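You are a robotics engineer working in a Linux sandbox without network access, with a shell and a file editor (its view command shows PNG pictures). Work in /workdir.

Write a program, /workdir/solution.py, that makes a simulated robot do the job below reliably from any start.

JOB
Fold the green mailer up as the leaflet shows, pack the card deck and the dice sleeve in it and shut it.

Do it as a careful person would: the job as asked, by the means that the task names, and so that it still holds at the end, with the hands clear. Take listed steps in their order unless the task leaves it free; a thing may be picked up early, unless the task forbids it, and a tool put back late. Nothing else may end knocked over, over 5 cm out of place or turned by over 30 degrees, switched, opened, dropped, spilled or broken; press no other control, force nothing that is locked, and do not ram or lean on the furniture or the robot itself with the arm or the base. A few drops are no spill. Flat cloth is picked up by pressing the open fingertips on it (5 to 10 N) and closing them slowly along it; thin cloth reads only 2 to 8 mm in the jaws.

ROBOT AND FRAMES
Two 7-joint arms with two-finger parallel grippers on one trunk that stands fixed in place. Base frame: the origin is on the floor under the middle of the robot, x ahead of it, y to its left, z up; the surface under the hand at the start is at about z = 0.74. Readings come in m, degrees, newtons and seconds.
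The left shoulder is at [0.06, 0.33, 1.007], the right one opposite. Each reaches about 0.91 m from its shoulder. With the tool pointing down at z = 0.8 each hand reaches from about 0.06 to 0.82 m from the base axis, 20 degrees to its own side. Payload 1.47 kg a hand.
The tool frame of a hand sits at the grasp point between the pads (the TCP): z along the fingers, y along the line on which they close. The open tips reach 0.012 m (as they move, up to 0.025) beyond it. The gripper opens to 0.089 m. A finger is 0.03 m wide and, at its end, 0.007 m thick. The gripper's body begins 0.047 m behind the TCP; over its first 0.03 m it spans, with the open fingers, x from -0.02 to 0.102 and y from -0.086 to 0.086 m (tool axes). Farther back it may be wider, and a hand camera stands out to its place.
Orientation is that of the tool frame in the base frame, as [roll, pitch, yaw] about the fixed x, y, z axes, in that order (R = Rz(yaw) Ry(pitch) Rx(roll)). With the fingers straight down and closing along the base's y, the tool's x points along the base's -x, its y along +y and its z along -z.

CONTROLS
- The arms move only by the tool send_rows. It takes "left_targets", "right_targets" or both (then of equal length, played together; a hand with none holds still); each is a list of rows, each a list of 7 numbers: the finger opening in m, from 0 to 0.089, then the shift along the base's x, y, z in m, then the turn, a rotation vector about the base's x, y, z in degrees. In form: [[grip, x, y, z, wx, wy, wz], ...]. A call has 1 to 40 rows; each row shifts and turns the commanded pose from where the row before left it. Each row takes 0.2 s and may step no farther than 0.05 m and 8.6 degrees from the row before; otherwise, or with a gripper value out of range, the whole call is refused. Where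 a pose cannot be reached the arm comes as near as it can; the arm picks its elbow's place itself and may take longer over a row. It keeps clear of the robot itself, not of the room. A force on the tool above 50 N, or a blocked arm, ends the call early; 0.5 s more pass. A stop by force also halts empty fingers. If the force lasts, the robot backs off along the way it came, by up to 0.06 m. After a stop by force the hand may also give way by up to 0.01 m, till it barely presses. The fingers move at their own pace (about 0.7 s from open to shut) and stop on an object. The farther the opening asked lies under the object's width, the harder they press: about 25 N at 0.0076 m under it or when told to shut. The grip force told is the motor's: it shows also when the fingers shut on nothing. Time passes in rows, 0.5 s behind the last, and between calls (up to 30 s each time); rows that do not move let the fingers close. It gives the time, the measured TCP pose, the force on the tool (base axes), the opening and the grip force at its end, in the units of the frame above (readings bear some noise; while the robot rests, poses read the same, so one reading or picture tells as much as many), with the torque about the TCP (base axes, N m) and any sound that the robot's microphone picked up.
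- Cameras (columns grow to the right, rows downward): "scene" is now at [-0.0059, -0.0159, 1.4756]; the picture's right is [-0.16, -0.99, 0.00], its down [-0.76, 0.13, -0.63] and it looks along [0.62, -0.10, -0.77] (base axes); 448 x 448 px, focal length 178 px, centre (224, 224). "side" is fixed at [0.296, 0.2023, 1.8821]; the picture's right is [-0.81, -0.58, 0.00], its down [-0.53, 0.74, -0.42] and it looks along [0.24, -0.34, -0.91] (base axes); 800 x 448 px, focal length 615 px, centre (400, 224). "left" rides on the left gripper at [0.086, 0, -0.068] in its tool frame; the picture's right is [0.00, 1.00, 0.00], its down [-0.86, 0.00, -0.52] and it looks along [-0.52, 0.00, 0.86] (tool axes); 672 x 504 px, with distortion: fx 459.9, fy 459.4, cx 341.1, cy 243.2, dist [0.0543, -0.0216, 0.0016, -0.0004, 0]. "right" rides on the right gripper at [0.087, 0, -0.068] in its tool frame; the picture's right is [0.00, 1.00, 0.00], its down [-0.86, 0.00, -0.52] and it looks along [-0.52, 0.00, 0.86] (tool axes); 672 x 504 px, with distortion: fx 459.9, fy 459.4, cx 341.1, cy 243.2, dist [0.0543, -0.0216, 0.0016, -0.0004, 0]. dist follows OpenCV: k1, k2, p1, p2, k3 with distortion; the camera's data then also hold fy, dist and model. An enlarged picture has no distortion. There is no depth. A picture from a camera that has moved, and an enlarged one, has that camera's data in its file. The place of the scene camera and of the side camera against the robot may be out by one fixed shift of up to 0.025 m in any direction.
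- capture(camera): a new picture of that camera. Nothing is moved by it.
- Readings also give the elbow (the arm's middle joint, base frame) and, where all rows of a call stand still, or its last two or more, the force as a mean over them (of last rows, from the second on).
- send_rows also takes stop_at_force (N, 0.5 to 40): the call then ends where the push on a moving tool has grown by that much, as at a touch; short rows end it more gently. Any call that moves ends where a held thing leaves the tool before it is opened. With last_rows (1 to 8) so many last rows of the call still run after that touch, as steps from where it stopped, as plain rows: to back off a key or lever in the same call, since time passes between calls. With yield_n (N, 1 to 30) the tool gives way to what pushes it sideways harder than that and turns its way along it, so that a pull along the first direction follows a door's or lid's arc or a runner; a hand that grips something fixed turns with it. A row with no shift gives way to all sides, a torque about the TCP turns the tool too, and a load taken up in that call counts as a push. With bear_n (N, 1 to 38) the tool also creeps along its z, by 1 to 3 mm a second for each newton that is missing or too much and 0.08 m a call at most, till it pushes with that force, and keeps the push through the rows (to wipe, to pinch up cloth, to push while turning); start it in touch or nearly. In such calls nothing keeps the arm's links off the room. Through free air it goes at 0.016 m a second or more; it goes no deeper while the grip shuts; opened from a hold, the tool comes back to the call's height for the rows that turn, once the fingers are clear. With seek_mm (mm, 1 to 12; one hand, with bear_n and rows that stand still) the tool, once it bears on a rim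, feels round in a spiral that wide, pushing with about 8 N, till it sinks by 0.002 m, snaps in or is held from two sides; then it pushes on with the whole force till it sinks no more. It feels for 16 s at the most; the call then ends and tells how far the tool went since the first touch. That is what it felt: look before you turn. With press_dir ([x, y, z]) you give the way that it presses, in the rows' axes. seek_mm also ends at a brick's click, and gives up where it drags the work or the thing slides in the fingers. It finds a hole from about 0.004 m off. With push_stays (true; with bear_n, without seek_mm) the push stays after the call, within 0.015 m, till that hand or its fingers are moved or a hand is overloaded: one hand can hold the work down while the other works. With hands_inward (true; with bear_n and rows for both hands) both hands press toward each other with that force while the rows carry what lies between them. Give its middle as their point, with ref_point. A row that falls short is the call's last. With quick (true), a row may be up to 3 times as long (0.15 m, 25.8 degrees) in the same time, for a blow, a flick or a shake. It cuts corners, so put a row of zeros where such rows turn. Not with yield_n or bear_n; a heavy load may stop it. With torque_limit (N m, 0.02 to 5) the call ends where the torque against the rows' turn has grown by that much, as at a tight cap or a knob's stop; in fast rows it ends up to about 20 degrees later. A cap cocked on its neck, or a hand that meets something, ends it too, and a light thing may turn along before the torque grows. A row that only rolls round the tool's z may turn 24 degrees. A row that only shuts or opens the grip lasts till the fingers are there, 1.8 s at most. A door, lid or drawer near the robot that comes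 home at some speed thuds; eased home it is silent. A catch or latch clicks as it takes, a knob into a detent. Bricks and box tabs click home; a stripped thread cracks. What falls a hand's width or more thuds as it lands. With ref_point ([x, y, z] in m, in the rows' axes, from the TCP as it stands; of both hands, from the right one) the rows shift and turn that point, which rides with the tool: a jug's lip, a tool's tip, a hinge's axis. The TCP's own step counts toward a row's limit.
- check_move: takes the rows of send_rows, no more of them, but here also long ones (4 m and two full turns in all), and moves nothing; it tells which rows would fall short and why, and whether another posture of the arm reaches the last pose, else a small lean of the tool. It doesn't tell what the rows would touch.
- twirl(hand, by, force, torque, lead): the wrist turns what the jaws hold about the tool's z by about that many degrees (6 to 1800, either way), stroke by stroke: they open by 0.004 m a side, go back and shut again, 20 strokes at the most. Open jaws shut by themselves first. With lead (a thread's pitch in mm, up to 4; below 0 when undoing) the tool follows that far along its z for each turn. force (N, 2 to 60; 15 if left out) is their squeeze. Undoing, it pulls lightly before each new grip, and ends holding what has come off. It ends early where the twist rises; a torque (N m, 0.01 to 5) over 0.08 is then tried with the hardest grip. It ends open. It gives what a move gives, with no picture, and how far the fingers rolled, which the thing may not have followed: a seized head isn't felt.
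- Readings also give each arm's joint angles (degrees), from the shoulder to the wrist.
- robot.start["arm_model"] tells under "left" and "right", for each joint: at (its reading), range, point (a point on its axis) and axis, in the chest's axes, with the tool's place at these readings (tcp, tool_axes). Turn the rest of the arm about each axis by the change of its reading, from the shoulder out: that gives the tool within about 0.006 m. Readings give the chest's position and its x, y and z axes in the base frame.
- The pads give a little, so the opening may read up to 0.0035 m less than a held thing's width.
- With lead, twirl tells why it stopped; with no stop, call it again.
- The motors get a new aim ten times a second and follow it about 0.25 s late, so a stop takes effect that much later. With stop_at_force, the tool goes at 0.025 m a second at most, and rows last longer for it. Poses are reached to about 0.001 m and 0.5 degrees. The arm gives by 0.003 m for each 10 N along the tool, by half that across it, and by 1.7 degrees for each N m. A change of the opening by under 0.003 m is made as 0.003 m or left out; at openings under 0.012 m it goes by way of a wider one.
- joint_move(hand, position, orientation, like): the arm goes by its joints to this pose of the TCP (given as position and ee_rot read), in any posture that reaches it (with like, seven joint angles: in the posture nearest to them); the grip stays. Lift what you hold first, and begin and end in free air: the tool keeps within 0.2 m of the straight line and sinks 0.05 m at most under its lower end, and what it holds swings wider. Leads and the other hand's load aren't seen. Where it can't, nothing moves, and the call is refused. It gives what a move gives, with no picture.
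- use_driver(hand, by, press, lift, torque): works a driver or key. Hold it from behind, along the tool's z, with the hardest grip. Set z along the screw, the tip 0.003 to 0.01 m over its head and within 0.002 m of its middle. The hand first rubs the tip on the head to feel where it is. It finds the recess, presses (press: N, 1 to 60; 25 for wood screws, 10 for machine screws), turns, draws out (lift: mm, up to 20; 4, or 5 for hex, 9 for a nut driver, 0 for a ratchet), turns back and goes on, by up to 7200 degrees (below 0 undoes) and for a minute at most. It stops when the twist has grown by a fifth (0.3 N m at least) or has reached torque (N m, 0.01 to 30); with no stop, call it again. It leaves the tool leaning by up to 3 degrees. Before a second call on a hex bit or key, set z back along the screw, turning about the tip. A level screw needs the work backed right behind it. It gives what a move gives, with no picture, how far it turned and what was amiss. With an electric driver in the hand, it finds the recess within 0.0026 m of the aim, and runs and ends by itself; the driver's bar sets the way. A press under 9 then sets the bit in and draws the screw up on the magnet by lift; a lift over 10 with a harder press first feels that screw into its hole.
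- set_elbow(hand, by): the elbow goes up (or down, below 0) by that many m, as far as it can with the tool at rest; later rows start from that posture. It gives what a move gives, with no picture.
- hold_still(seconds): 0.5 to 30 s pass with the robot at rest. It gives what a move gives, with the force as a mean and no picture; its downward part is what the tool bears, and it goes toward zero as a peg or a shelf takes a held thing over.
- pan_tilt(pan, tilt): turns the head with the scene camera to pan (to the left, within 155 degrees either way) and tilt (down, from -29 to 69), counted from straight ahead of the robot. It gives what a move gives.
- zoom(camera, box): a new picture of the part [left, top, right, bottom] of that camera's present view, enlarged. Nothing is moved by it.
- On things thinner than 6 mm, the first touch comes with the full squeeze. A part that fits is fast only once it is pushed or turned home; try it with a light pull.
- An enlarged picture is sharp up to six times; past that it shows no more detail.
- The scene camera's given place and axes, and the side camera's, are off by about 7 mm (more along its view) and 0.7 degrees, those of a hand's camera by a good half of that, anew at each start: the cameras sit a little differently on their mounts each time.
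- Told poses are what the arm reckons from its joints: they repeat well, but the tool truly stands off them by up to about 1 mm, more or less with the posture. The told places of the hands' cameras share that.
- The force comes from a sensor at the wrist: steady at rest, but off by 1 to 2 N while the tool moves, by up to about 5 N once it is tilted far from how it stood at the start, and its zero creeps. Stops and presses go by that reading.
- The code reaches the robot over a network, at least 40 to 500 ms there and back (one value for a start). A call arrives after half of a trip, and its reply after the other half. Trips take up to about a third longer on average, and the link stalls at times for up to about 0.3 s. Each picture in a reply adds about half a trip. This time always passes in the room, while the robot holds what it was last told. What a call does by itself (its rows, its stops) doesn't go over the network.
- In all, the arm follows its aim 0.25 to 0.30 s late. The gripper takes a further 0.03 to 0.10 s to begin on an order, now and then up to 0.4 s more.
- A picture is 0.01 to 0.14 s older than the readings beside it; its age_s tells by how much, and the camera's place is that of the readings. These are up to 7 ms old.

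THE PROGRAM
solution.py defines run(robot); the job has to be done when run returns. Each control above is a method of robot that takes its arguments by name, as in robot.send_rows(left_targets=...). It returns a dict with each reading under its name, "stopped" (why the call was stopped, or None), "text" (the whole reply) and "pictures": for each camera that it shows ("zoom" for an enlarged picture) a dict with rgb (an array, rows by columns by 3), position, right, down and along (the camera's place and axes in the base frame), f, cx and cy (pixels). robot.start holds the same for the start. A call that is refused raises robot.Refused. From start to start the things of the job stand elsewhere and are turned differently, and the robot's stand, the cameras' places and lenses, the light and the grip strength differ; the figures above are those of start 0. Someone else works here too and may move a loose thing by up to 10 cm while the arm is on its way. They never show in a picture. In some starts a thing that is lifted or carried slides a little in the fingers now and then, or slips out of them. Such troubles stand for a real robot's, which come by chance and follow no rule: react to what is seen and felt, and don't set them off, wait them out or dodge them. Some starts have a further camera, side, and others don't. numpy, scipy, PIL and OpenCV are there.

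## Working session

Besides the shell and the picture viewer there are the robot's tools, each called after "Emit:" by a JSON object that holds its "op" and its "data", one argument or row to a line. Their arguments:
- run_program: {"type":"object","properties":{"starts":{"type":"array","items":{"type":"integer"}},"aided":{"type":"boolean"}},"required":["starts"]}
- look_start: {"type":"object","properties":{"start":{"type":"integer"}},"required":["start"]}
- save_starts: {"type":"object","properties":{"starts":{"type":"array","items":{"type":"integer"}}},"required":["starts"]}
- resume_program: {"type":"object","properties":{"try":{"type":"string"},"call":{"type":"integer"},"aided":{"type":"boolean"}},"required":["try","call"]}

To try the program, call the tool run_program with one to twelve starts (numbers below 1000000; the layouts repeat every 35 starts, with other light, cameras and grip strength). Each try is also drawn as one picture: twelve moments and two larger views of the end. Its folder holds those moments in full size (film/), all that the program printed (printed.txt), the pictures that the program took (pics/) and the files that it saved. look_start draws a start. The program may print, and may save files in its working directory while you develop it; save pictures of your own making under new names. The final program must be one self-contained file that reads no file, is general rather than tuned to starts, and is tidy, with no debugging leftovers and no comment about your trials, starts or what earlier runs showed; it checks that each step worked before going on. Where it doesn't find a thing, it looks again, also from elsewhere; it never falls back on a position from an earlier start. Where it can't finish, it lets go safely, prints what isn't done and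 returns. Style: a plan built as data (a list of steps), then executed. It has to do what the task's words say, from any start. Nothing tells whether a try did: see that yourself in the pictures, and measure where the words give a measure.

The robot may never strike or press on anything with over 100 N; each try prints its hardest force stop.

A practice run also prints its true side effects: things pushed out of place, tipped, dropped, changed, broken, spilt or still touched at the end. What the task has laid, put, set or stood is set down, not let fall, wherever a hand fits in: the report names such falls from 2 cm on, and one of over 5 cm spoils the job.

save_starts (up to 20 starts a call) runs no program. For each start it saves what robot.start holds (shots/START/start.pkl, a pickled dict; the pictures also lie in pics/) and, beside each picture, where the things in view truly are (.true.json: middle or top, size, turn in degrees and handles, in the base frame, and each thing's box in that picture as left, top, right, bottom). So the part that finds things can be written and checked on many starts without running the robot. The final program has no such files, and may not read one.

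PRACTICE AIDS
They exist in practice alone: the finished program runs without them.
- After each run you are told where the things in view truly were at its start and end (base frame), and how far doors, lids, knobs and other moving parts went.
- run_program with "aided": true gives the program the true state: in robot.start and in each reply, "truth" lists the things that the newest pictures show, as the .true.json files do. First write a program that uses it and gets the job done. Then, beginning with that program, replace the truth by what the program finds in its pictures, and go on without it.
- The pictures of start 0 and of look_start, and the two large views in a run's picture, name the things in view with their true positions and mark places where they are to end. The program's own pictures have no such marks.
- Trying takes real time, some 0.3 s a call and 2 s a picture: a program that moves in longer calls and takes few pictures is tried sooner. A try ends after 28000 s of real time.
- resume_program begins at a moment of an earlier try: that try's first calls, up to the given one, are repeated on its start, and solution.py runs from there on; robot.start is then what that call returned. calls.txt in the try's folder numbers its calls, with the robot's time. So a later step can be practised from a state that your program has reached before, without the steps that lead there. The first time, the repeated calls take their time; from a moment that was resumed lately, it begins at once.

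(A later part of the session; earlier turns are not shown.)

```bash
cd /workdir; cat dev/core.py; cat dev/st.py; cat dev/e1.py; cat dev/mk.sh dev/last.sh
```

```text
import math
import numpy as np
from scipy.spatial.transform import Rotation as Rot
import builtins
np.set_printoptions(suppress=True,precision=4,linewidth=200)
_log=open('log.txt','w')
def print(*a): builtins.print(*a,file=_log,flush=True)
L,R='left','right'
HAND={-1:L,1:R}
dn=(0,0,-1)
def unit(v):
    v=np.asarray(v,float); return v/np.linalg.norm(v)
def sind(a): return math.sin(math.radians(a))
def cosd(a): return math.cos(math.radians(a))
def lerp(a,b,t): return a+(b-a)*t
def turn(axis,deg,through=(0,0,0)):
    T=np.eye(4); T[:3,:3]=Rot.from_rotvec(unit(axis)*math.radians(deg)).as_matrix(); T[:3,3]=through-T[:3,:3]@np.asarray(through,float); return T
def shift(*d):
    T=np.eye(4); T[:3,3]=d; return T
def apply(T,p): return np.asarray(p,float)@T[:3,:3].T+T[:3,3]
def tipz(g): return 55*math.sqrt(1-((g/2-9)/55)**2)-30.6
def tool(at,z,x,g=0,y=0,back=0):
    "pose (mm) whose point y across, `back` behind the finger tips lies at `at`"
    z=unit(z); x=np.asarray(x,float); x=unit(x-z*(x@z)); T=np.eye(4); T[:3,:3]=np.column_stack([x,np.cross(z,x),z])
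    T[:3,3]=np.asarray(at,float)-T[:3,:3]@[0,y,tipz(g)-back]; return T
def between(A,B,t):
    T=np.eye(4); T[:3,3]=lerp(A[:3,3],B[:3,3],t); T[:3,:3]=Rot.from_rotvec(Rot.from_matrix(B[:3,:3]@A[:3,:3].T).as_rotvec()*t).as_matrix()@A[:3,:3]; return T
def mirror(half): return half+[(-u,v) for u,v in half[::-1]]
PANELS={'base':(None,None,None,mirror([(90.5,-53.5),(90.5,53.5)])),
 'front':('base',(0,-53.5),(0,-1),mirror([(88.5,-53.5),(88.5,-114),(11,-114),(8,-106),(3,-103)])),
 'back':('base',(0,53.5),(0,1),mirror([(88.5,53.5),(88.5,115.5)])),
 'lid':('back',(0,115.5),(0,1),mirror([(83,115.5),(83,219.5)])),
 'tuck':('lid',(0,219.5),(0,1),mirror([(79.5,219.5),(79.5,253),(77,264),(69,272),(58,275)]))}
for s,n in((-1,'l'),(1,'r')):
    f=lambda pts:[(s*u,v) for u,v in pts]
    PANELS['fear'+n]=('front',(s*88.3,0),(s,0),f([(88.3,-55.5),(133,-55.5),(136,-59),(136,-97),(112,-111),(88.3,-112.5)]))
    PANELS['bear'+n]=('back',(s*88.3,0),(s,0),f([(88.3,55.5),(133,55.5),(136,59),(136,98),(112,112),(88.3,113.5)]))
    PANELS['outer'+n]=('base',(s*90.5,0),(s,0),f([(90.5,-54.3),(152.3,-54.3),(152.3,54.3),(90.5,54.3)]))
    PANELS['top'+n]=('outer'+n,(s*152.3,0),(s,0),f([(152.3,-51.5),(156.8,-51.5),(156.8,51.5),(152.3,51.5)]))
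    PANELS['inner'+n]=('top'+n,(s*156.8,0),(s,0),f([(156.8,-51.5),(216,-49),(216,49),(156.8,51.5)]))
    PANELS['wing'+n]=('lid',(s*83,0),(s,0),f([(83,118),(88,118),(101,123),(117,135),(135,161),(135,196),(83,214)]))
SIDE={-1:'l',1:'r'}
class Mailer:
    def __init__(s,pose): s.pose=pose; s.a={n:0.0 for n in PANELS}
    def T(s,n='base'):
        p,o,d,_=PANELS[n]
        return s.pose if p is None else s.T(p)@turn((d[1],-d[0],0),s.a[n],(*o,0))
def flat(x,y,yaw): return shift(x,y,740.75)@turn((0,0,1),yaw)
class Kin:
    def __init__(s,start,h):
        m=start['arm_model'][h]; c=np.array(start['chest position']); A=np.array(start['chest axes']).T
        s.at=np.radians(m['at']); s.lim=np.radians(m['range']); s.pt=np.array(m['point'])@A.T+c
        s.ax=np.array([unit(a) for a in np.array(m['axis'])@A.T]); s.tcp=A@np.array(m['tcp'])+c; s.R=Rot.from_matrix(A@np.array(m['tool_axes']).T).as_matrix()
    def fk(s,q):
        R=np.eye(3); t=np.zeros(3); P=[];W=[]
        for i in range(7):
            P.append(R@s.pt[i]+t); W.append(R@s.ax[i])
            a=s.ax[i]; K=np.array([[0,-a[2],a[1]],[a[2],0,-a[0]],[-a[1],a[0],0]]); d=q[i]-s.at[i]
            Ri=np.eye(3)+math.sin(d)*K+(1-math.cos(d))*K@K
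            t=t+R@(s.pt[i]-Ri@s.pt[i]); R=R@Ri
        return R@s.tcp+t,R@s.R,np.array(P),np.array(W)
    def ik(s,T,q,it=80,bias=0.1):
        q=np.array(q,float); p=T[:3,3]/1000; R=T[:3,:3]
        for k in range(it):
            pp,RR,P,W=s.fk(q); e=np.r_[p-pp,0.3*Rot.from_matrix(R@RR.T).as_rotvec()]
            J=np.vstack([np.cross(W,pp-P).T,0.3*W.T]); Ji=J.T@np.linalg.inv(J@J.T+1e-4*np.eye(6))
            g=np.zeros(7); g[2]=-q[2]
            d=Ji@e+(bias if k<it-15 else 0)*(g-Ji@(J@g)); d*=min(1,0.4/(np.abs(d).max()+1e-9))
            q=np.clip(q+d,s.lim[:,0]+0.05,s.lim[:,1]-0.05)
        return q,np.linalg.norm(e)
    def best(s,T):
        out=[]; w=T[:3,3]/1000-T[:3,2]*0.25-s.pt[0]; a=math.atan2(w[1],w[0])*np.sign(s.ax[0][2])
        for q7 in(-2,0,2):
            for q5 in(-1,0,1):
                q,e=s.ik(T,[a,0.2,0,1.6,q5,1.2,q7],60)
                if e<2e-3: out.append((abs(q[2])+0.3*abs(q[4])+0.1*abs(q[6])+(q[5]<0),q))
        return np.degrees(min(out,key=lambda t:t[0])[1]) if out else None
TRUE={'front wall':'front','back wall':'back','lid':'lid','tuck flap':'tuck'}
for a,n in(('left','l'),('right','r')):
    TRUE.update({a+' front ear':'fear'+n,a+' back ear':'bear'+n,a+' outer wall':'outer'+n,a+' wall top':'top'+n,a+' inner wall':'inner'+n,a+' lid wing':'wing'+n})
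class Bot:
    def __init__(s,robot):
        s.r=robot; s.last=robot.start; s.cmd={}; s.grip={}; s.m=None; s.hook=getattr(robot,'hook',None) if hasattr(type(robot),'hook') else None
        s.kin={h:Kin(robot.start if 'arm_model' in robot.start else START17,h) for h in(L,R)}
        for h in(L,R):
            s.cmd[h]=s.now(h); g=s.last[h+'_opening']*1000; s.grip[h]=0 if g<4 else min(89,g)
    def now(s,h):
        T=np.eye(4); T[:3,3]=np.array(s.last[h+'_position'])*1000; T[:3,:3]=Rot.from_euler('xyz',s.last[h+'_ee_rot'],degrees=True).as_matrix(); return T
    def jm(s,h,T):
        q=s.kin[h].best(T); kw={} if q is None else dict(like=[float(a) for a in q])
        s.last=s.r.joint_move(hand=h,position=[float(a) for a in T[:3,3]/1000],orientation=[float(a) for a in Rot.from_matrix(T[:3,:3]).as_euler('xyz',degrees=True)],**kw); s.cmd[h]=T
    def path(s,f,n,step=30,deg=7,hold=0,tag='',**opts):
        "f(t) -> {hand:(T,g)}"
        rows={}
        for i in range(1,n+1):
            k=1; tg={}
            for h,(T,g) in f(i/n).items():
                T0=s.cmd[h]; T=T0 if T is None else T; g=s.grip[h] if g is None else g
                d=T[:3,3]-T0[:3,3]; r=Rot.from_matrix(T[:3,:3]@T0[:3,:3].T).as_rotvec(degrees=True)
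                k=max(k,math.ceil(np.linalg.norm(d)/step-1e-6),math.ceil(np.linalg.norm(r)/deg-1e-6)); tg[h]=(d,r,g,T0,T)
            for h,(d,r,g,T0,T) in tg.items():
                rows.setdefault(h,[]).extend([[float(g/1000),*map(float,d/k/1000),*map(float,r/k)]]*k); s.grip[h]=g
            for j in range(1,k+1):
                for h,(d,r,g,T0,T) in tg.items(): s.cmd[h]=between(T0,T,j/k)
                if s.hook: s.hook(s,tag)
        for h in rows: rows[h]+=[[float(s.grip[h]/1000),0,0,0,0,0,0]]*hold
        N=len(next(iter(rows.values())))
        for i in range(0,N,40):
            s.last=s.r.send_rows(**{h+'_targets':r[i:i+40] for h,r in rows.items()},**opts)
            short=[k+': '+str(v) for k,v in s.last.items() if 'reach' in k]
            if s.last['stopped'] or short:
                print('  !!',tag,(s.last['stopped'] or '')[:90],*[x[:5]+x[55:220] for x in short])
                for h in rows: s.cmd[h]=s.now(h)
                break
        if tag: s.rep(tag,rows)
    def go(s,h,*poses,g=None,**k): s.path(lambda t:{h:(poses[round(t*len(poses))-1] if poses else None,g)},max(1,len(poses)),**k)
    def both(s,d,**k):
        n=max(len(v) for v in d.values())
        s.path(lambda t:{h:v[min(round(t*n),len(v))-1] for h,v in d.items()},n,**k)
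    def truth(s,cams=('side','scene')):
        T={}
        for c in cams:
            for t in s.r.capture(camera=c).get('truth',[]): T[t['name']]=t
        s.things=T
        if 'green mailer' in T:
            m=T['green mailer']; pose=flat(m['centre'][0]*1000,m['centre'][1]*1000,m['yaw'])
            if s.m is None: s.m=Mailer(pose)
            s.m.pose=pose
        for k,t in T.items():
            if 'now' in t: s.m.a[TRUE[k[13:]]]=t['now']
        if not s.hook: print('  truth',s.m.pose[:2,3],T.get('green mailer',{}).get('yaw'),' '.join(f'{k}={v:.0f}' for k,v in s.m.a.items() if abs(v)>0.9))
    def rep(s,tag,hands):
        if s.hook: return
        o=f"{tag:9s} t={s.last['time_s']:.0f}"
        B=s.m.pose[:3,:3].T
        for h in hands:
            o+=f" |{h[0]} e={np.round(B@(s.now(h)-s.cmd[h])[:3,3]).astype(int)} F={np.round(B@np.array(s.last.get(h+'_mean force',s.last[h+'_force'])),1)} g={s.last[h+'_opening']*1000:.1f}"
        for t in s.last.get('truth',[]):
            if t['name']=='green mailer': o+=f" box={round(t['centre'][0]*1000)},{round(t['centre'][1]*1000)},{round(t['centre'][2]*1000)} y{t['yaw']:.0f} t{t['tilt']}"
        o+=' '+' '.join(f"{TRUE[t['name'][13:]]}={t['now']:.0f}" for t in s.last.get('truth',[]) if abs(t.get('now',0))>1.5)
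        print(o,*[f'{k}:{v}' for k,v in s.last.items() if 'sound' in k or 'hear' in k or 'micro' in k])
START17={'arm_model': {'left': {'at': [40.35, -9.85, -12.53, 118.29, -2.21, 71.33, -151.29], 'range': [[-175.0, 175.0], [-116.0, 118.0], [-175.0, 175.0], [-3.0, 181.0], [-175.0, 175.0], [-95.0, 178.0], [-175.0, 175.0]], 'point': [[0.06, 0.33, 0.0], [0.06, 0.33, 0.0], [0.0218, 0.3624, 0.2887], [0.0677, 0.3384, 0.2974], [0.3754, 0.1733, 0.2612], [0.3754, 0.1733, 0.2612], [0.4421, 0.1367, 0.1642]], 'axis': [[0.0, 0.0, -1.0], [0.6475, 0.7621, 0.0], [0.1303, -0.1107, -0.9853], [0.4692, 0.8823, -0.0371], [-0.8309, 0.4553, 0.32], [0.4804, 0.8771, -0.0006], [0.0001, 0.0006, 1.0]], 'slides': [False, False, False, False, False, False, False], 'tcp': [0.4421, 0.1366, 0.0144], 'tool_axes': [[-1.0, 0.0, 0.0001], [0.0, 1.0, -0.0006], [-0.0001, -0.0006, -1.0]]}, 'right': {'at': [78.91, -33.77, -45.38, 121.01, -23.53, 84.6, -138.83], 'range': [[-175.0, 175.0], [-116.0, 118.0], [-175.0, 175.0], [-3.0, 181.0], [-175.0, 175.0], [-95.0, 178.0], [-175.0, 175.0]], 'point': [[0.06, -0.33, 0.0], [0.06, -0.33, 0.0], [0.0287, -0.4898, 0.2436], [0.0713, -0.4669, 0.2641], [0.3534, -0.2615, 0.3028], [0.3534, -0.2615, 0.3028], [0.4108, -0.2116, 0.2058]], 'axis': [[0.0, 0.0, 1.0], [-0.9813, 0.1923, 0.0], [-0.1069, -0.5454, 0.8313], [-0.5755, 0.7157, 0.3956], [0.75, 0.6548, -0.0937], [-0.6578, 0.7532, -0.0021], [0.0016, -0.0014, -1.0]], 'slides': [False, False, False, False, False, False, False], 'tcp': [0.411, -0.2118, 0.056], 'tool_axes': [[-1.0, 0.0007, -0.0016], [0.0007, 1.0, -0.0014], [0.0016, -0.0014, -1.0]]}}, 'chest position': [-0.0001, 0.0001, 1.0071], 'chest axes': [[1.0, 0.0, 0.0], [0.0, 1.0, 0.0], [0.0, 0.0, 1.0]]}
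EDGE=330
def rest(a): return 0.56*a-6
def glide(b,holds,goal,n=None,**k):
    "hands ride on their panels while the model goes to goal (angles, or 'pose': f(t))"
    m=b.m; rel={h:np.linalg.inv(m.T(p))@b.cmd[h] for h,p in holds.items()}; a0=dict(m.a); P0=m.pose
    def f(t):
        for key,v in goal.items():
            if key=='pose': m.pose=v(t) if callable(v) else between(P0,v,t)
            else: m.a[key]=lerp(a0[key],v,t)
        return {h:(m.T(p)@rel[h],None) for h,p in holds.items()}
    n=n or max([4]+[math.ceil(abs(v-a0[key])/6) for key,v in goal.items() if key!='pose'])
    b.path(f,n,**k)
def back_off(b,h,d,g=None,**k): b.go(h,b.cmd[h]@shift(0,0,-d),g=g,**k)
def s_drag(b):
    m=b.m; P=m.pose
    b.jm(R,P@tool((0,45,200),dn,(1,0,0)))
    b.go(R,P@tool((0,45,10),dn,(1,0,0)),g=0,hold=3)
    b.go(R,P@tool((0,45,-6),dn,(1,0,0)),step=3)
    b.go(R,P@tool((0,-40,-6),dn,(1,0,0)),step=8,tag='drag')
    back_off(b,R,30,g=89); b.truth()
    if b.hook: m.pose=flat(EDGE+72,-68,-90)
def s_front(b):
    m=b.m; P=m.pose; tr=(-0.3,0,-1)
    b.go(R,P@tool((55,5,30),tr,(1,0,0),89),g=89); b.go(R,P@tool((55,5,-3),tr,(1,0,0),89),step=10,tag='hold')
    g=80; t=(0.3,0.33,-1); x=(-0.3,0,1); x=(-1,0,0)
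    Q=lambda v,h: P@tool((-50,v,h),t,x,g,y=-g/2,back=13)
    b.jm(L,Q(-130,150))
    b.go(L,Q(-125,30),Q(-125,0),Q(-116,0),g=g,tag='pre')
    def f(k):
        a=m.a['front']=80*k; return {L:(Q(-53.5-58*cosd(a+3),58*sind(a+3)),g)}
    b.path(f,12,step=5,tag='lift'); b.truth()
    W=lambda off,r,g: m.T('front')@tool((-50,-53.5-r,off),(0.2,1,0),(-1,0,0),g)
    b.go(L,W(18,40,50),g=50); b.go(L,W(0,30,0),g=0,step=4,hold=4,tag='pinch')
    back_off(b,R,60); b.go(R,P@tool((230,60,220),tr,(1,0,0)),tag='away')
    glide(b,{L:'front'},{'front':146},tag='over'); glide(b,{L:'front'},{'front':80},tag='back')
def s_back(b):
    m=b.m
    P=flat(EDGE+125,0,-110)
    glide(b,{L:'front'},{'pose':P},n=8,tag='carry')
    RO=40
    def roll(a):
        m.a['outerl']=a*1.25; return P@turn((0,1,0),-a,(-136,0,0))
    glide(b,{L:'front'},{'pose':lambda t:roll(RO*t)},n=8,tag='roll')
    be=48; d=np.array([-cosd(be),-sind(be),0])
    E=lambda k,g: m.T('bearr')@tool(np.array([108,80,0])-d*k,d,(1,-1,0),g)
    b.jm(R,E(120,50)); b.go(R,E(40,50),g=50,tag='near'); b.r.capture(camera='right'); b.r.zoom(camera='scene',box=[150,130,330,310])
    b.go(R,E(0,0),step=10,tag='on'); b.go(R,g=0,hold=4,tag='pinch2')
    glide(b,{L:'front',R:'bearr'},{'back':45,'pose':lambda t:roll(RO*(1-t*.5))},tag='bk45')
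    glide(b,{L:'front',R:'bearr'},{'back':80,'pose':lambda t:roll(RO*.5*(1-t))},tag='bk80')
    b.go(L,g=30,hold=3); back_off(b,L,70); b.go(L,P@tool((-250,-80,200),(0.3,0,-1),(-1,0,0)),tag='lfree')
    glide(b,{R:'bearr'},{'back':144},tag='bover'); glide(b,{R:'bearr'},{'back':76},tag='bback')
    b.go(R,g=30,hold=3); back_off(b,R,70,tag='rfree'); b.truth()
def run(robot):
    b=Bot(robot); b.truth()
    if b.hook: b.m=Mailer(flat(EDGE+144,-71,-90))
    s_drag(b); s_front(b); s_back(b)
#!/bin/bash
cd /workdir; cat dev/core.py dev/st.py dev/e1.py > solution.py
#!/bin/bash
d=$(ls -d /workdir/runs/* | tail -1); echo $d; cat $d/log.txt | cut -c1-${1:-230}; tail -5 $d/printed.txt | cut -c1-300
```

```bash
cd /workdir; cat dev/dry.py; cat dev/geo.py; cat dev/vis.py
```

```text
"dry run of solution.py with kinematics + clearance. usage: dry.py [edge] [tags to draw,comma]"
import sys,pickle,numpy as np,os,cv2
os.chdir('/tmp'); sys.path[:0]=['/workdir','/workdir/dev']
import solution as S, geo
from scipy.spatial import cKDTree
S.print=print
st=pickle.load(open('/workdir/shots/17/start.pkl','rb'))
EDGE=float(sys.argv[1]) if len(sys.argv)>1 else 330; S.EDGE=EDGE; DRAW=sys.argv[2].split(',') if len(sys.argv)>2 else []
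class Fake:
    Refused=Exception
    def __init__(s):
        s.start=st; s.r=dict(st); s.k={h:S.Kin(st,h) for h in('left','right')}; s.q={h:np.radians(st[h+'_joint angles']) for h in s.k}; s.n=0; s.bad={}; s.T={}; s.ims=[]; s.tag=''; s.frames=[]
    def set(s,h,T,it):
        q,e=s.k[h].ik(T,s.q[h],it=it); s.q[h]=q; s.r[h+'_position']=list(T[:3,3]/1000); s.r[h+'_ee_rot']=list(S.Rot.from_matrix(T[:3,:3]).as_euler('xyz',degrees=True)); s.T[h]=T
        Q=np.degrees(q); m=np.minimum(Q-np.degrees(s.k[h].lim[:,0]),np.degrees(s.k[h].lim[:,1])-Q)
        if e>2e-3: s.note(h[0]+':IKERR',-e*1000)
        if m.min()<12: s.note(f'{h[0]}:J{m.argmin()+1}lim',m.min())
        if Q[5]<8: s.note(h[0]+':J6',Q[5])
        if Q[3]<35: s.note(h[0]+':J4straight',Q[3])
    def note(s,k,v): s.bad[k]=min(v,s.bad.get(k,1e9))
    def hook(s,b,tag):
        s.tag=tag; W={}
        for h in s.k:
            if h not in s.T or not np.allclose(s.T[h],b.cmd[h]): s.set(h,b.cmd[h],18)
            s.r[h+'_opening']=max(b.grip[h],1.9)/1000
            p,lab=geo.samples(b.grip[h]); w=S.apply(b.cmd[h],p); W[h]=(w,lab)
            t=np.hypot(np.maximum(EDGE-w[:,0],0),np.maximum(w[:,2]-740,0)); t=np.where(t==0,-np.minimum(w[:,0]-EDGE,740-w[:,2]),t)
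            if t.min()<4: s.note(f'{h[0]}:{lab[t.argmin()]}/table',t.min())
            t=np.where((w[:,2]<970)&(abs(w[:,1])<330),EDGE+455+(w[:,2]-740)*.3-w[:,0],1e3)
            if t.min()<10: s.note(f'{h[0]}:{lab[t.argmin()]}/leaflet',t.min())
            P=s.k[h].fk(s.q[h])[2]*1000; arm=np.vstack([np.linspace(P[3],P[4],8),np.linspace(P[4],P[6],3)]); W[h+'a']=arm
            d=np.hypot(arm[:,0],arm[:,1]).min()-95
            if d<10: s.note(h[0]+':arm/trunk',d)
            if b.m is None or w[:,2].min()>1050: continue
            for n,(_,_,_,poly) in S.PANELS.items():
                q=S.apply(np.linalg.inv(b.m.T(n)),w); lo=np.min(poly,0)-6; hi=np.max(poly,0)+6; k=(abs(q[:,2])<6)&(q[:,0]>lo[0])&(q[:,0]<hi[0])&(q[:,1]>lo[1])&(q[:,1]<hi[1])
                if not k.any(): continue
                d=geo.polydist(q[k],poly)
                for part in set(lab[k][d<4]):
                    if part[:3]=='bak' and 'pad'+part[3] in lab[k][d<4]: continue
                    s.note(f'{h[0]}:{part[:3]}/{n}',d[lab[k]==part].min())
        if np.linalg.norm((b.cmd['left']-b.cmd['right'])[:3,3])<450:
            d,i=cKDTree(W['left'][0][::3]).query(W['right'][0][::3],distance_upper_bound=30)
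            if d.min()<25: s.note(f"hands:{W['left'][1][::3][i[d.argmin()]]}/{W['right'][1][::3][d.argmin()]}",d.min())
        d=np.linalg.norm(W['lefta'][:,None]-W['righta'],axis=-1).min()-110
        if d<15: s.note('arms',d)
        if tag in DRAW:
            it=[(S.apply(b.m.T(n),[(u,v,0) for u,v in P[3]]),(90,190,110)) for n,P in S.PANELS.items()]
            for h in s.k:
                for V in geo.parts(b.grip[h]).values():
                    V=S.apply(b.cmd[h],V); it+=[(V[list(f)],(230,150,150) if h=='left' else (150,150,230)) for f in geo.FACES]
            s.frames.append((it,b.m.pose[:3,3]+[0,0,70]))
    def flush(s):
        s.n+=1; pads=sorted({k[0]+':'+k.split('/')[1] for k in s.bad if ':pad/' in k})
        o=' '.join(f'{k}={v:.0f}' for k,v in s.bad.items() if ':pad/' not in k)
        if o or (pads and os.environ.get('PADS')): print(s.n,s.tag,o,'| pads',*pads)
        if s.frames:
            F=s.frames; K=int(os.environ.get('K',1))
            for j in range(1,K+1):
                it,at=F[round(j/K*(len(F)-1))]; im=np.vstack([geo.draw(it,e,at,(380,300),0.9) for e in eval(os.environ.get('EYES','[(-1,-.5,.6),(-1,0,0)]'))]); cv2.putText(im,s.tag,(5,15),0,.5,(0,0,0)); s.ims.append(im)
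        s.bad={}; s.frames=[]; return dict(s.r)
    def joint_move(s,hand,position,orientation,like=None):
        if like is not None: s.q[hand]=np.radians(like)
        T=np.eye(4); T[:3,3]=np.array(position)*1000; T[:3,:3]=S.Rot.from_euler('xyz',orientation,degrees=True).as_matrix(); s.tag='jm'
        s.set(hand,T,60); return s.flush()
    def send_rows(s,**k): return s.flush()
    def __getattr__(s,n): return lambda **k: dict(s.r)
F=Fake(); S.run(F)
if F.ims:
    I=F.ims+[F.ims[0]*0]*(-len(F.ims)%4 if len(F.ims)>4 else 0); cv2.imwrite('/tmp/m.png',np.vstack([np.hstack(I[i:i+4]) for i in range(0,len(I),4)])[...,::-1])
import numpy as np, math, cv2
def tipz(g): return 55*math.sqrt(1-((g/2-9)/55)**2)-30.6
def boxv(x,y,z): return np.array([[a,b,c] for a in x for b in y for c in z],float)
def link(p,q,w,x):
    p=np.array(p,float);q=np.array(q,float);d=(q-p)/np.linalg.norm(q-p);n=np.array([-d[1],d[0]])
    return np.array([[a,*(e+n*b)] for a in(-x,x) for b in(-w,w) for e in(p-d*w*.7,q+d*w*.7)])
def parts(g):
    g=max(g,1.5); zt=tipz(g); P={}; h=g/2
    phi=math.atan2(zt-60.4+91,h+26-35); el=np.array([35,-91])+50*np.array([math.cos(phi-0.47),math.sin(phi-0.47)])
    for s in(-1,1):
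        m=np.array([1,s,1]); n='+' if s>0 else '-'
        P['pad'+n]=boxv((-15.5,15.5),(h,h+6.5),(zt-40,zt))*m
        P['bak'+n]=boxv((-10,10),(h+6.5,h+12.5),(zt-42,zt-8))*m
        P['knu'+n]=link((h+11,zt-45),(h+26,zt-60),7,15)*m
        P['ink'+n]=link((h+11,zt-45),(20,-76),6,15)*m
        P['out'+n]=link((h+26,zt-60),el,6,7)*m
        P['ouu'+n]=link((35,-91),el,6,7)*m
    b=boxv((-1,1),(-1,1),(-125,-47)); b[:,0]*=np.where(b[:,2]>-60,20,36); b[:,1]*=50; P['body']=b
    P['wri']=boxv((-36,36),(-36,36),(-290,-125)); P['cam']=boxv((78,104),(-14,14),(-94,-66)); P['sbx']=boxv((-55,-31),(-17,17),(-118,-78))
    P['stk']=np.array([[x+a,b,z+a] for x,z in((36,-120),(85,-85)) for a in(-4,4) for b in(-4,4)],float)
    return P
_c={}
def samples(g):
    g=round(g)
    if g not in _c:
        pts=[];lab=[]
        for n,V in parts(g).items():
            V=V.reshape(2,2,2,3); k=[max(2,int(np.linalg.norm(d)/(3 if n[:3] in('pad','bak') else 5 if n[:3]!='wri' else 10))+1) for d in(V[1,0,0]-V[0,0,0],V[0,1,0]-V[0,0,0],V[0,0,1]-V[0,0,0])]
            A,B,C=np.meshgrid(*[np.linspace(0,1,i) for i in k],indexing='ij'); on=(A%1==0)|(B%1==0)|(C%1==0); A,B,C=A[on],B[on],C[on]
            p=sum(((A if i else 1-A)*(B if j else 1-B)*(C if l else 1-C))[:,None]*V[i,j,l] for i in(0,1) for j in(0,1) for l in(0,1))
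            pts.append(p);lab+=[n]*len(p)
        _c[g]=(np.vstack(pts),np.array(lab))
    return _c[g]
def polydist(P,poly):
    poly=np.array(poly,float); a=poly; b=np.roll(poly,-1,0); e=b-a; q=P[:,None,:2]-a
    t=np.clip((q*e).sum(-1)/((e*e).sum(-1)+1e-9),0,1); d=np.linalg.norm(q-t[...,None]*e,axis=-1).min(1)
    cr=((a[:,1]>P[:,None,1])!=(b[:,1]>P[:,None,1]))&(P[:,None,0]<a[:,0]+e[:,0]*(P[:,None,1]-a[:,1])/np.where(e[:,1]==0,1e-9,e[:,1]))
    d[cr.sum(1)%2==1]=0; return np.hypot(d,P[:,2])-0.75
def draw(items,eye,at,size=(500,420),f=1.25):
    "items: (points Nx3, colour, convex?) orthographic painter"
    w=np.array(eye,float);w/=np.linalg.norm(w);r=np.cross([0,0,1] if abs(w[2])<.99 else [0,1,0],w);r/=np.linalg.norm(r);u=np.cross(w,r)
    W,H=size; img=np.full((H,W,3),235,np.uint8); zb=np.full((H,W),-1e9); Y,X=np.mgrid[:H,:W]
    for V,col in items:
        q=np.stack([(V-at)@r*f+W/2,H/2-(V-at)@u*f,(V-at)@w],1); n=np.zeros(3)
        for i in range(len(q)): n+=np.cross(q[i]-q[0],q[(i+1)%len(q)]-q[0])
        m=np.zeros((H,W),np.uint8); pl=[np.round(q[:,:2]*16).astype(np.int32)]; cv2.fillPoly(m,pl,1,shift=4); cv2.polylines(m,pl,True,2,shift=4); y,x=np.nonzero(m)
        z=np.clip(q[0,2]-(n[0]*(x-q[0,0])+n[1]*(y-q[0,1]))/n[2],q[:,2].min(),q[:,2].max()) if abs(n[2])>1e-6 else np.full(len(x),q[:,2].mean())
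        ok=z>zb[y,x]; y,x=y[ok],x[ok]; zb[y,x]=z[ok]; sh=.6+.4*abs(n[2])/(np.linalg.norm(n*[1,1,1/f])*f+1e-9); img[y,x]=np.where((m[y,x]==2)[:,None],np.array(col)*.35,np.array(col)*min(sh,1))
    return img
FACES=[(0,1,3,2),(4,5,7,6),(0,1,5,4),(2,3,7,6),(0,2,6,4),(1,3,7,5)]
import numpy as np, json, cv2
from PIL import Image
def load(path):
    c=json.load(open(path[:-4]+'.json')); c['rgb']=np.array(Image.open(path).convert('RGB')); return c
def project(c,P):
    d=np.asarray(P,float)-np.array(c['position'])
    z=d@np.array(c['along']); x=d@np.array(c['right'])/z; y=d@np.array(c['down'])/z
    if c.get('dist') is not None:
        k1,k2,p1,p2,k3=c['dist']; r2=x*x+y*y; k=1+k1*r2+k2*r2*r2+k3*r2**3
        x,y=x*k+2*p1*x*y+p2*(r2+2*x*x),y*k+p1*(r2+2*y*y)+2*p2*x*y
    return np.stack([c['cx']+c['f']*x,c['cy']+c.get('fy',c['f'])*y],-1)
def rect(c,o,u,v,ur,vr,res):
    U,V=np.meshgrid(np.arange(ur[0],ur[1],res),np.arange(vr[1],vr[0],-res))
    P=np.array(o)+U[...,None]*np.array(u)+V[...,None]*np.array(v)
    q=project(c,P).astype(np.float32)
    return cv2.remap(c['rgb'],q[...,0]-0.5,q[...,1]-0.5,cv2.INTER_CUBIC)
def ray(c,px):
    px=np.atleast_2d(np.array(px,float)); K=np.array([[c['f'],0,c['cx']],[0,c.get('fy',c['f']),c['cy']],[0,0,1]])
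    n=cv2.undistortPoints(px[:,None],K,np.array(c.get('dist') or [0]*5,float))[:,0]
    return n[:,:1]*np.array(c['right'])+n[:,1:]*np.array(c['down'])+np.array(c['along'])
def onz(c,px,z):
    d=ray(c,px); p=np.array(c['position']); return p+d*((z-p[2])/d[:,2:])
```

```bash
cd /workdir; ls start0/pics shots/17 shots/17/pics runs/013_start17 runs/013_start17/pics runs/013_start17/film pics | head -100; cat shots/17/pics/000_scene.true.json | head -120
```

```text
pics:

runs/013_start17:
calls.txt
film
film.png
log.txt
pics
printed.txt
solution.py

runs/013_start17/film:
00_0s.png
01_14s.png
02_26s.png
03_32s.png
04_44s.png
05_56s.png
06_66s.png
07_77s.png
08_88s.png
09_88s.png
10_114s.png
11_145s.png

runs/013_start17/pics:
000_left.json
000_left.png
000_right.json
000_right.png
000_scene.json
000_scene.png
000_side.json
000_side.png
008_side.json
008_side.png
022_side.json
022_side.png
027_zoom.json
027_zoom.png
032_scene.json
032_scene.png
038_scene.json
038_scene.png
044_scene.json
044_scene.png
051_scene.json
051_scene.png

shots/17:
pics
start.pkl

shots/17/pics:
000_left.json
000_left.png
000_left.true.json
000_right.json
000_right.png
000_right.true.json
000_scene.json
000_scene.png
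000_scene.true.json
000_side.json
000_side.png
000_side.true.json

start0/pics:
000_left.json
000_left.png
000_right.json
000_right.png
000_scene.json
000_scene.png
000_side.json
000_side.png
{"time_s": 0.0, "things": [{"name": "green mailer", "centre": [0.474, -0.071, 0.741], "size": [0.181, 0.107, 0.002], "yaw": -90.0, "tilt": 0, "foot_top_z": [0.74, 0.742], "box": [222, 236, 271, 260]}, {"name": "card deck", "centre": [0.562, 0.214, 0.749], "size": [0.059, 0.091, 0.019], "yaw": 42.0, "tilt": 0, "foot_top_z": [0.74, 0.759], "box": [160, 217, 187, 240]}, {"name": "green mailer inside", "top": [0.478, -0.071, 0.742], "size": [0.142, 0.081], "yaw": -90.0}, {"name": "dice sleeve", "centre": [0.578, -0.377, 0.751], "size": [0.104, 0.026, 0.022], "yaw": 0.0, "tilt": 0, "foot_top_z": [0.74, 0.762], "box": [312, 213, 326, 236]}, {"name": "green mailer left inner wall", "centre": [0.475, 0.117, 0.741], "handles": [[0.475, 0.14, 0.741]], "moves": "turns", "axis": [1.0, -0.01, 0.0], "pivot": [0.475, 0.087, 0.741], "now": 0.0, "shut_open": [90.0, 0.0], "box": [187, 236, 205, 259]}, {"name": "green mailer left wall top", "centre": [0.475, 0.084, 0.741], "moves": "turns", "axis": [1.0, -0.01, 0.0], "pivot": [0.475, 0.082, 0.741], "now": 0.0, "shut_open": [90.0, 0.0]}, {"name": "green mailer left outer wall", "centre": [0.475, 0.051, 0.741], "moves": "turns", "axis": [1.0, -0.01, 0.0], "pivot": [0.474, 0.02, 0.741], "now": -0.0, "shut_open": [90.0, 0.0], "box": [205, 236, 222, 260]}, {"name": "green mailer left front ear", "centre": [0.392, 0.041, 0.741], "handles": [[0.396, 0.059, 0.741]], "moves": "turns", "axis": [1.0, -0.01, 0.0], "pivot": [0.389, 0.018, 0.741], "now": -0.0, "shut_open": [90.0, 0.0], "box": [209, 260, 223, 274]}, {"name": "green mailer left back ear", "centre": [0.557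, 0.041, 0.741], "handles": [[0.554, 0.059, 0.741]], "moves": "turns", "axis": [1.0, -0.01, 0.0], "pivot": [0.559, 0.017, 0.741], "now": 0.0, "shut_open": [90.0, 0.0], "box": [210, 224, 223, 236]}, {"name": "green mailer right front ear", "centre": [0.391, -0.182, 0.741], "handles": [[0.394, -0.2, 0.741]], "moves": "turns", "axis": [-1.0, 0.01, 0.0], "pivot": [0.388, -0.159, 0.741], "now": -0.0, "shut_open": [90.0, 0.0], "box": [271, 259, 286, 274]}, {"name": "green mailer right wall top", "centre": [0.473, -0.226, 0.741], "moves": "turns", "axis": [-1.0, 0.01, 0.0], "pivot": [0.473, -0.224, 0.741], "now": 0.0, "shut_open": [90.0, 0.0]}, {"name": "green mailer right outer wall", "centre": [0.473, -0.193, 0.741], "moves": "turns", "axis": [-1.0, 0.01, 0.0], "pivot": [0.473, -0.162, 0.741], "now": -0.0, "shut_open": [90.0, 0.0], "box": [268, 235, 288, 259]}, {"name": "green mailer right inner wall", "centre": [0.473, -0.259, 0.741], "handles": [[0.473, -0.282, 0.741]], "moves": "turns", "axis": [-1.0, 0.01, 0.0], "pivot": [0.473, -0.229, 0.741], "now": 0.0, "shut_open": [90.0, 0.0], "box": [285, 236, 306, 259]}, {"name": "green mailer front wall", "centre": [0.39, -0.071, 0.741], "moves": "turns", "axis": [0.01, 1.0, 0.0], "pivot": [0.42, -0.071, 0.741], "now": 0.0, "shut_open": [90.0, 0.0], "box": [223, 259, 273, 275]}, {"name": "green mailer right back ear", "centre": [0.556, -0.183, 0.741], "handles": [[0.552, -0.201, 0.741]], "moves": "turns", "axis": [-1.0, 0.01, 0.0], "pivot": [0.558, -0.16, 0.741], "now": 0.0, "shut_open": [90.0, 0.0], "box": [265, 224, 279, 235]}, {"name": "green mailer left lid wing", "centre": [0.643, 0.034, 0.741], "handles": [[0.654, 0.057, 0.741]], "moves": "turns", "axis": [1.0, -0.01, 0.0], "pivot": [0.641, 0.011, 0.741], "now": 0.0, "shut_open":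 [90.0, 0.0], "box": [211, 206, 224, 223]}]}
```

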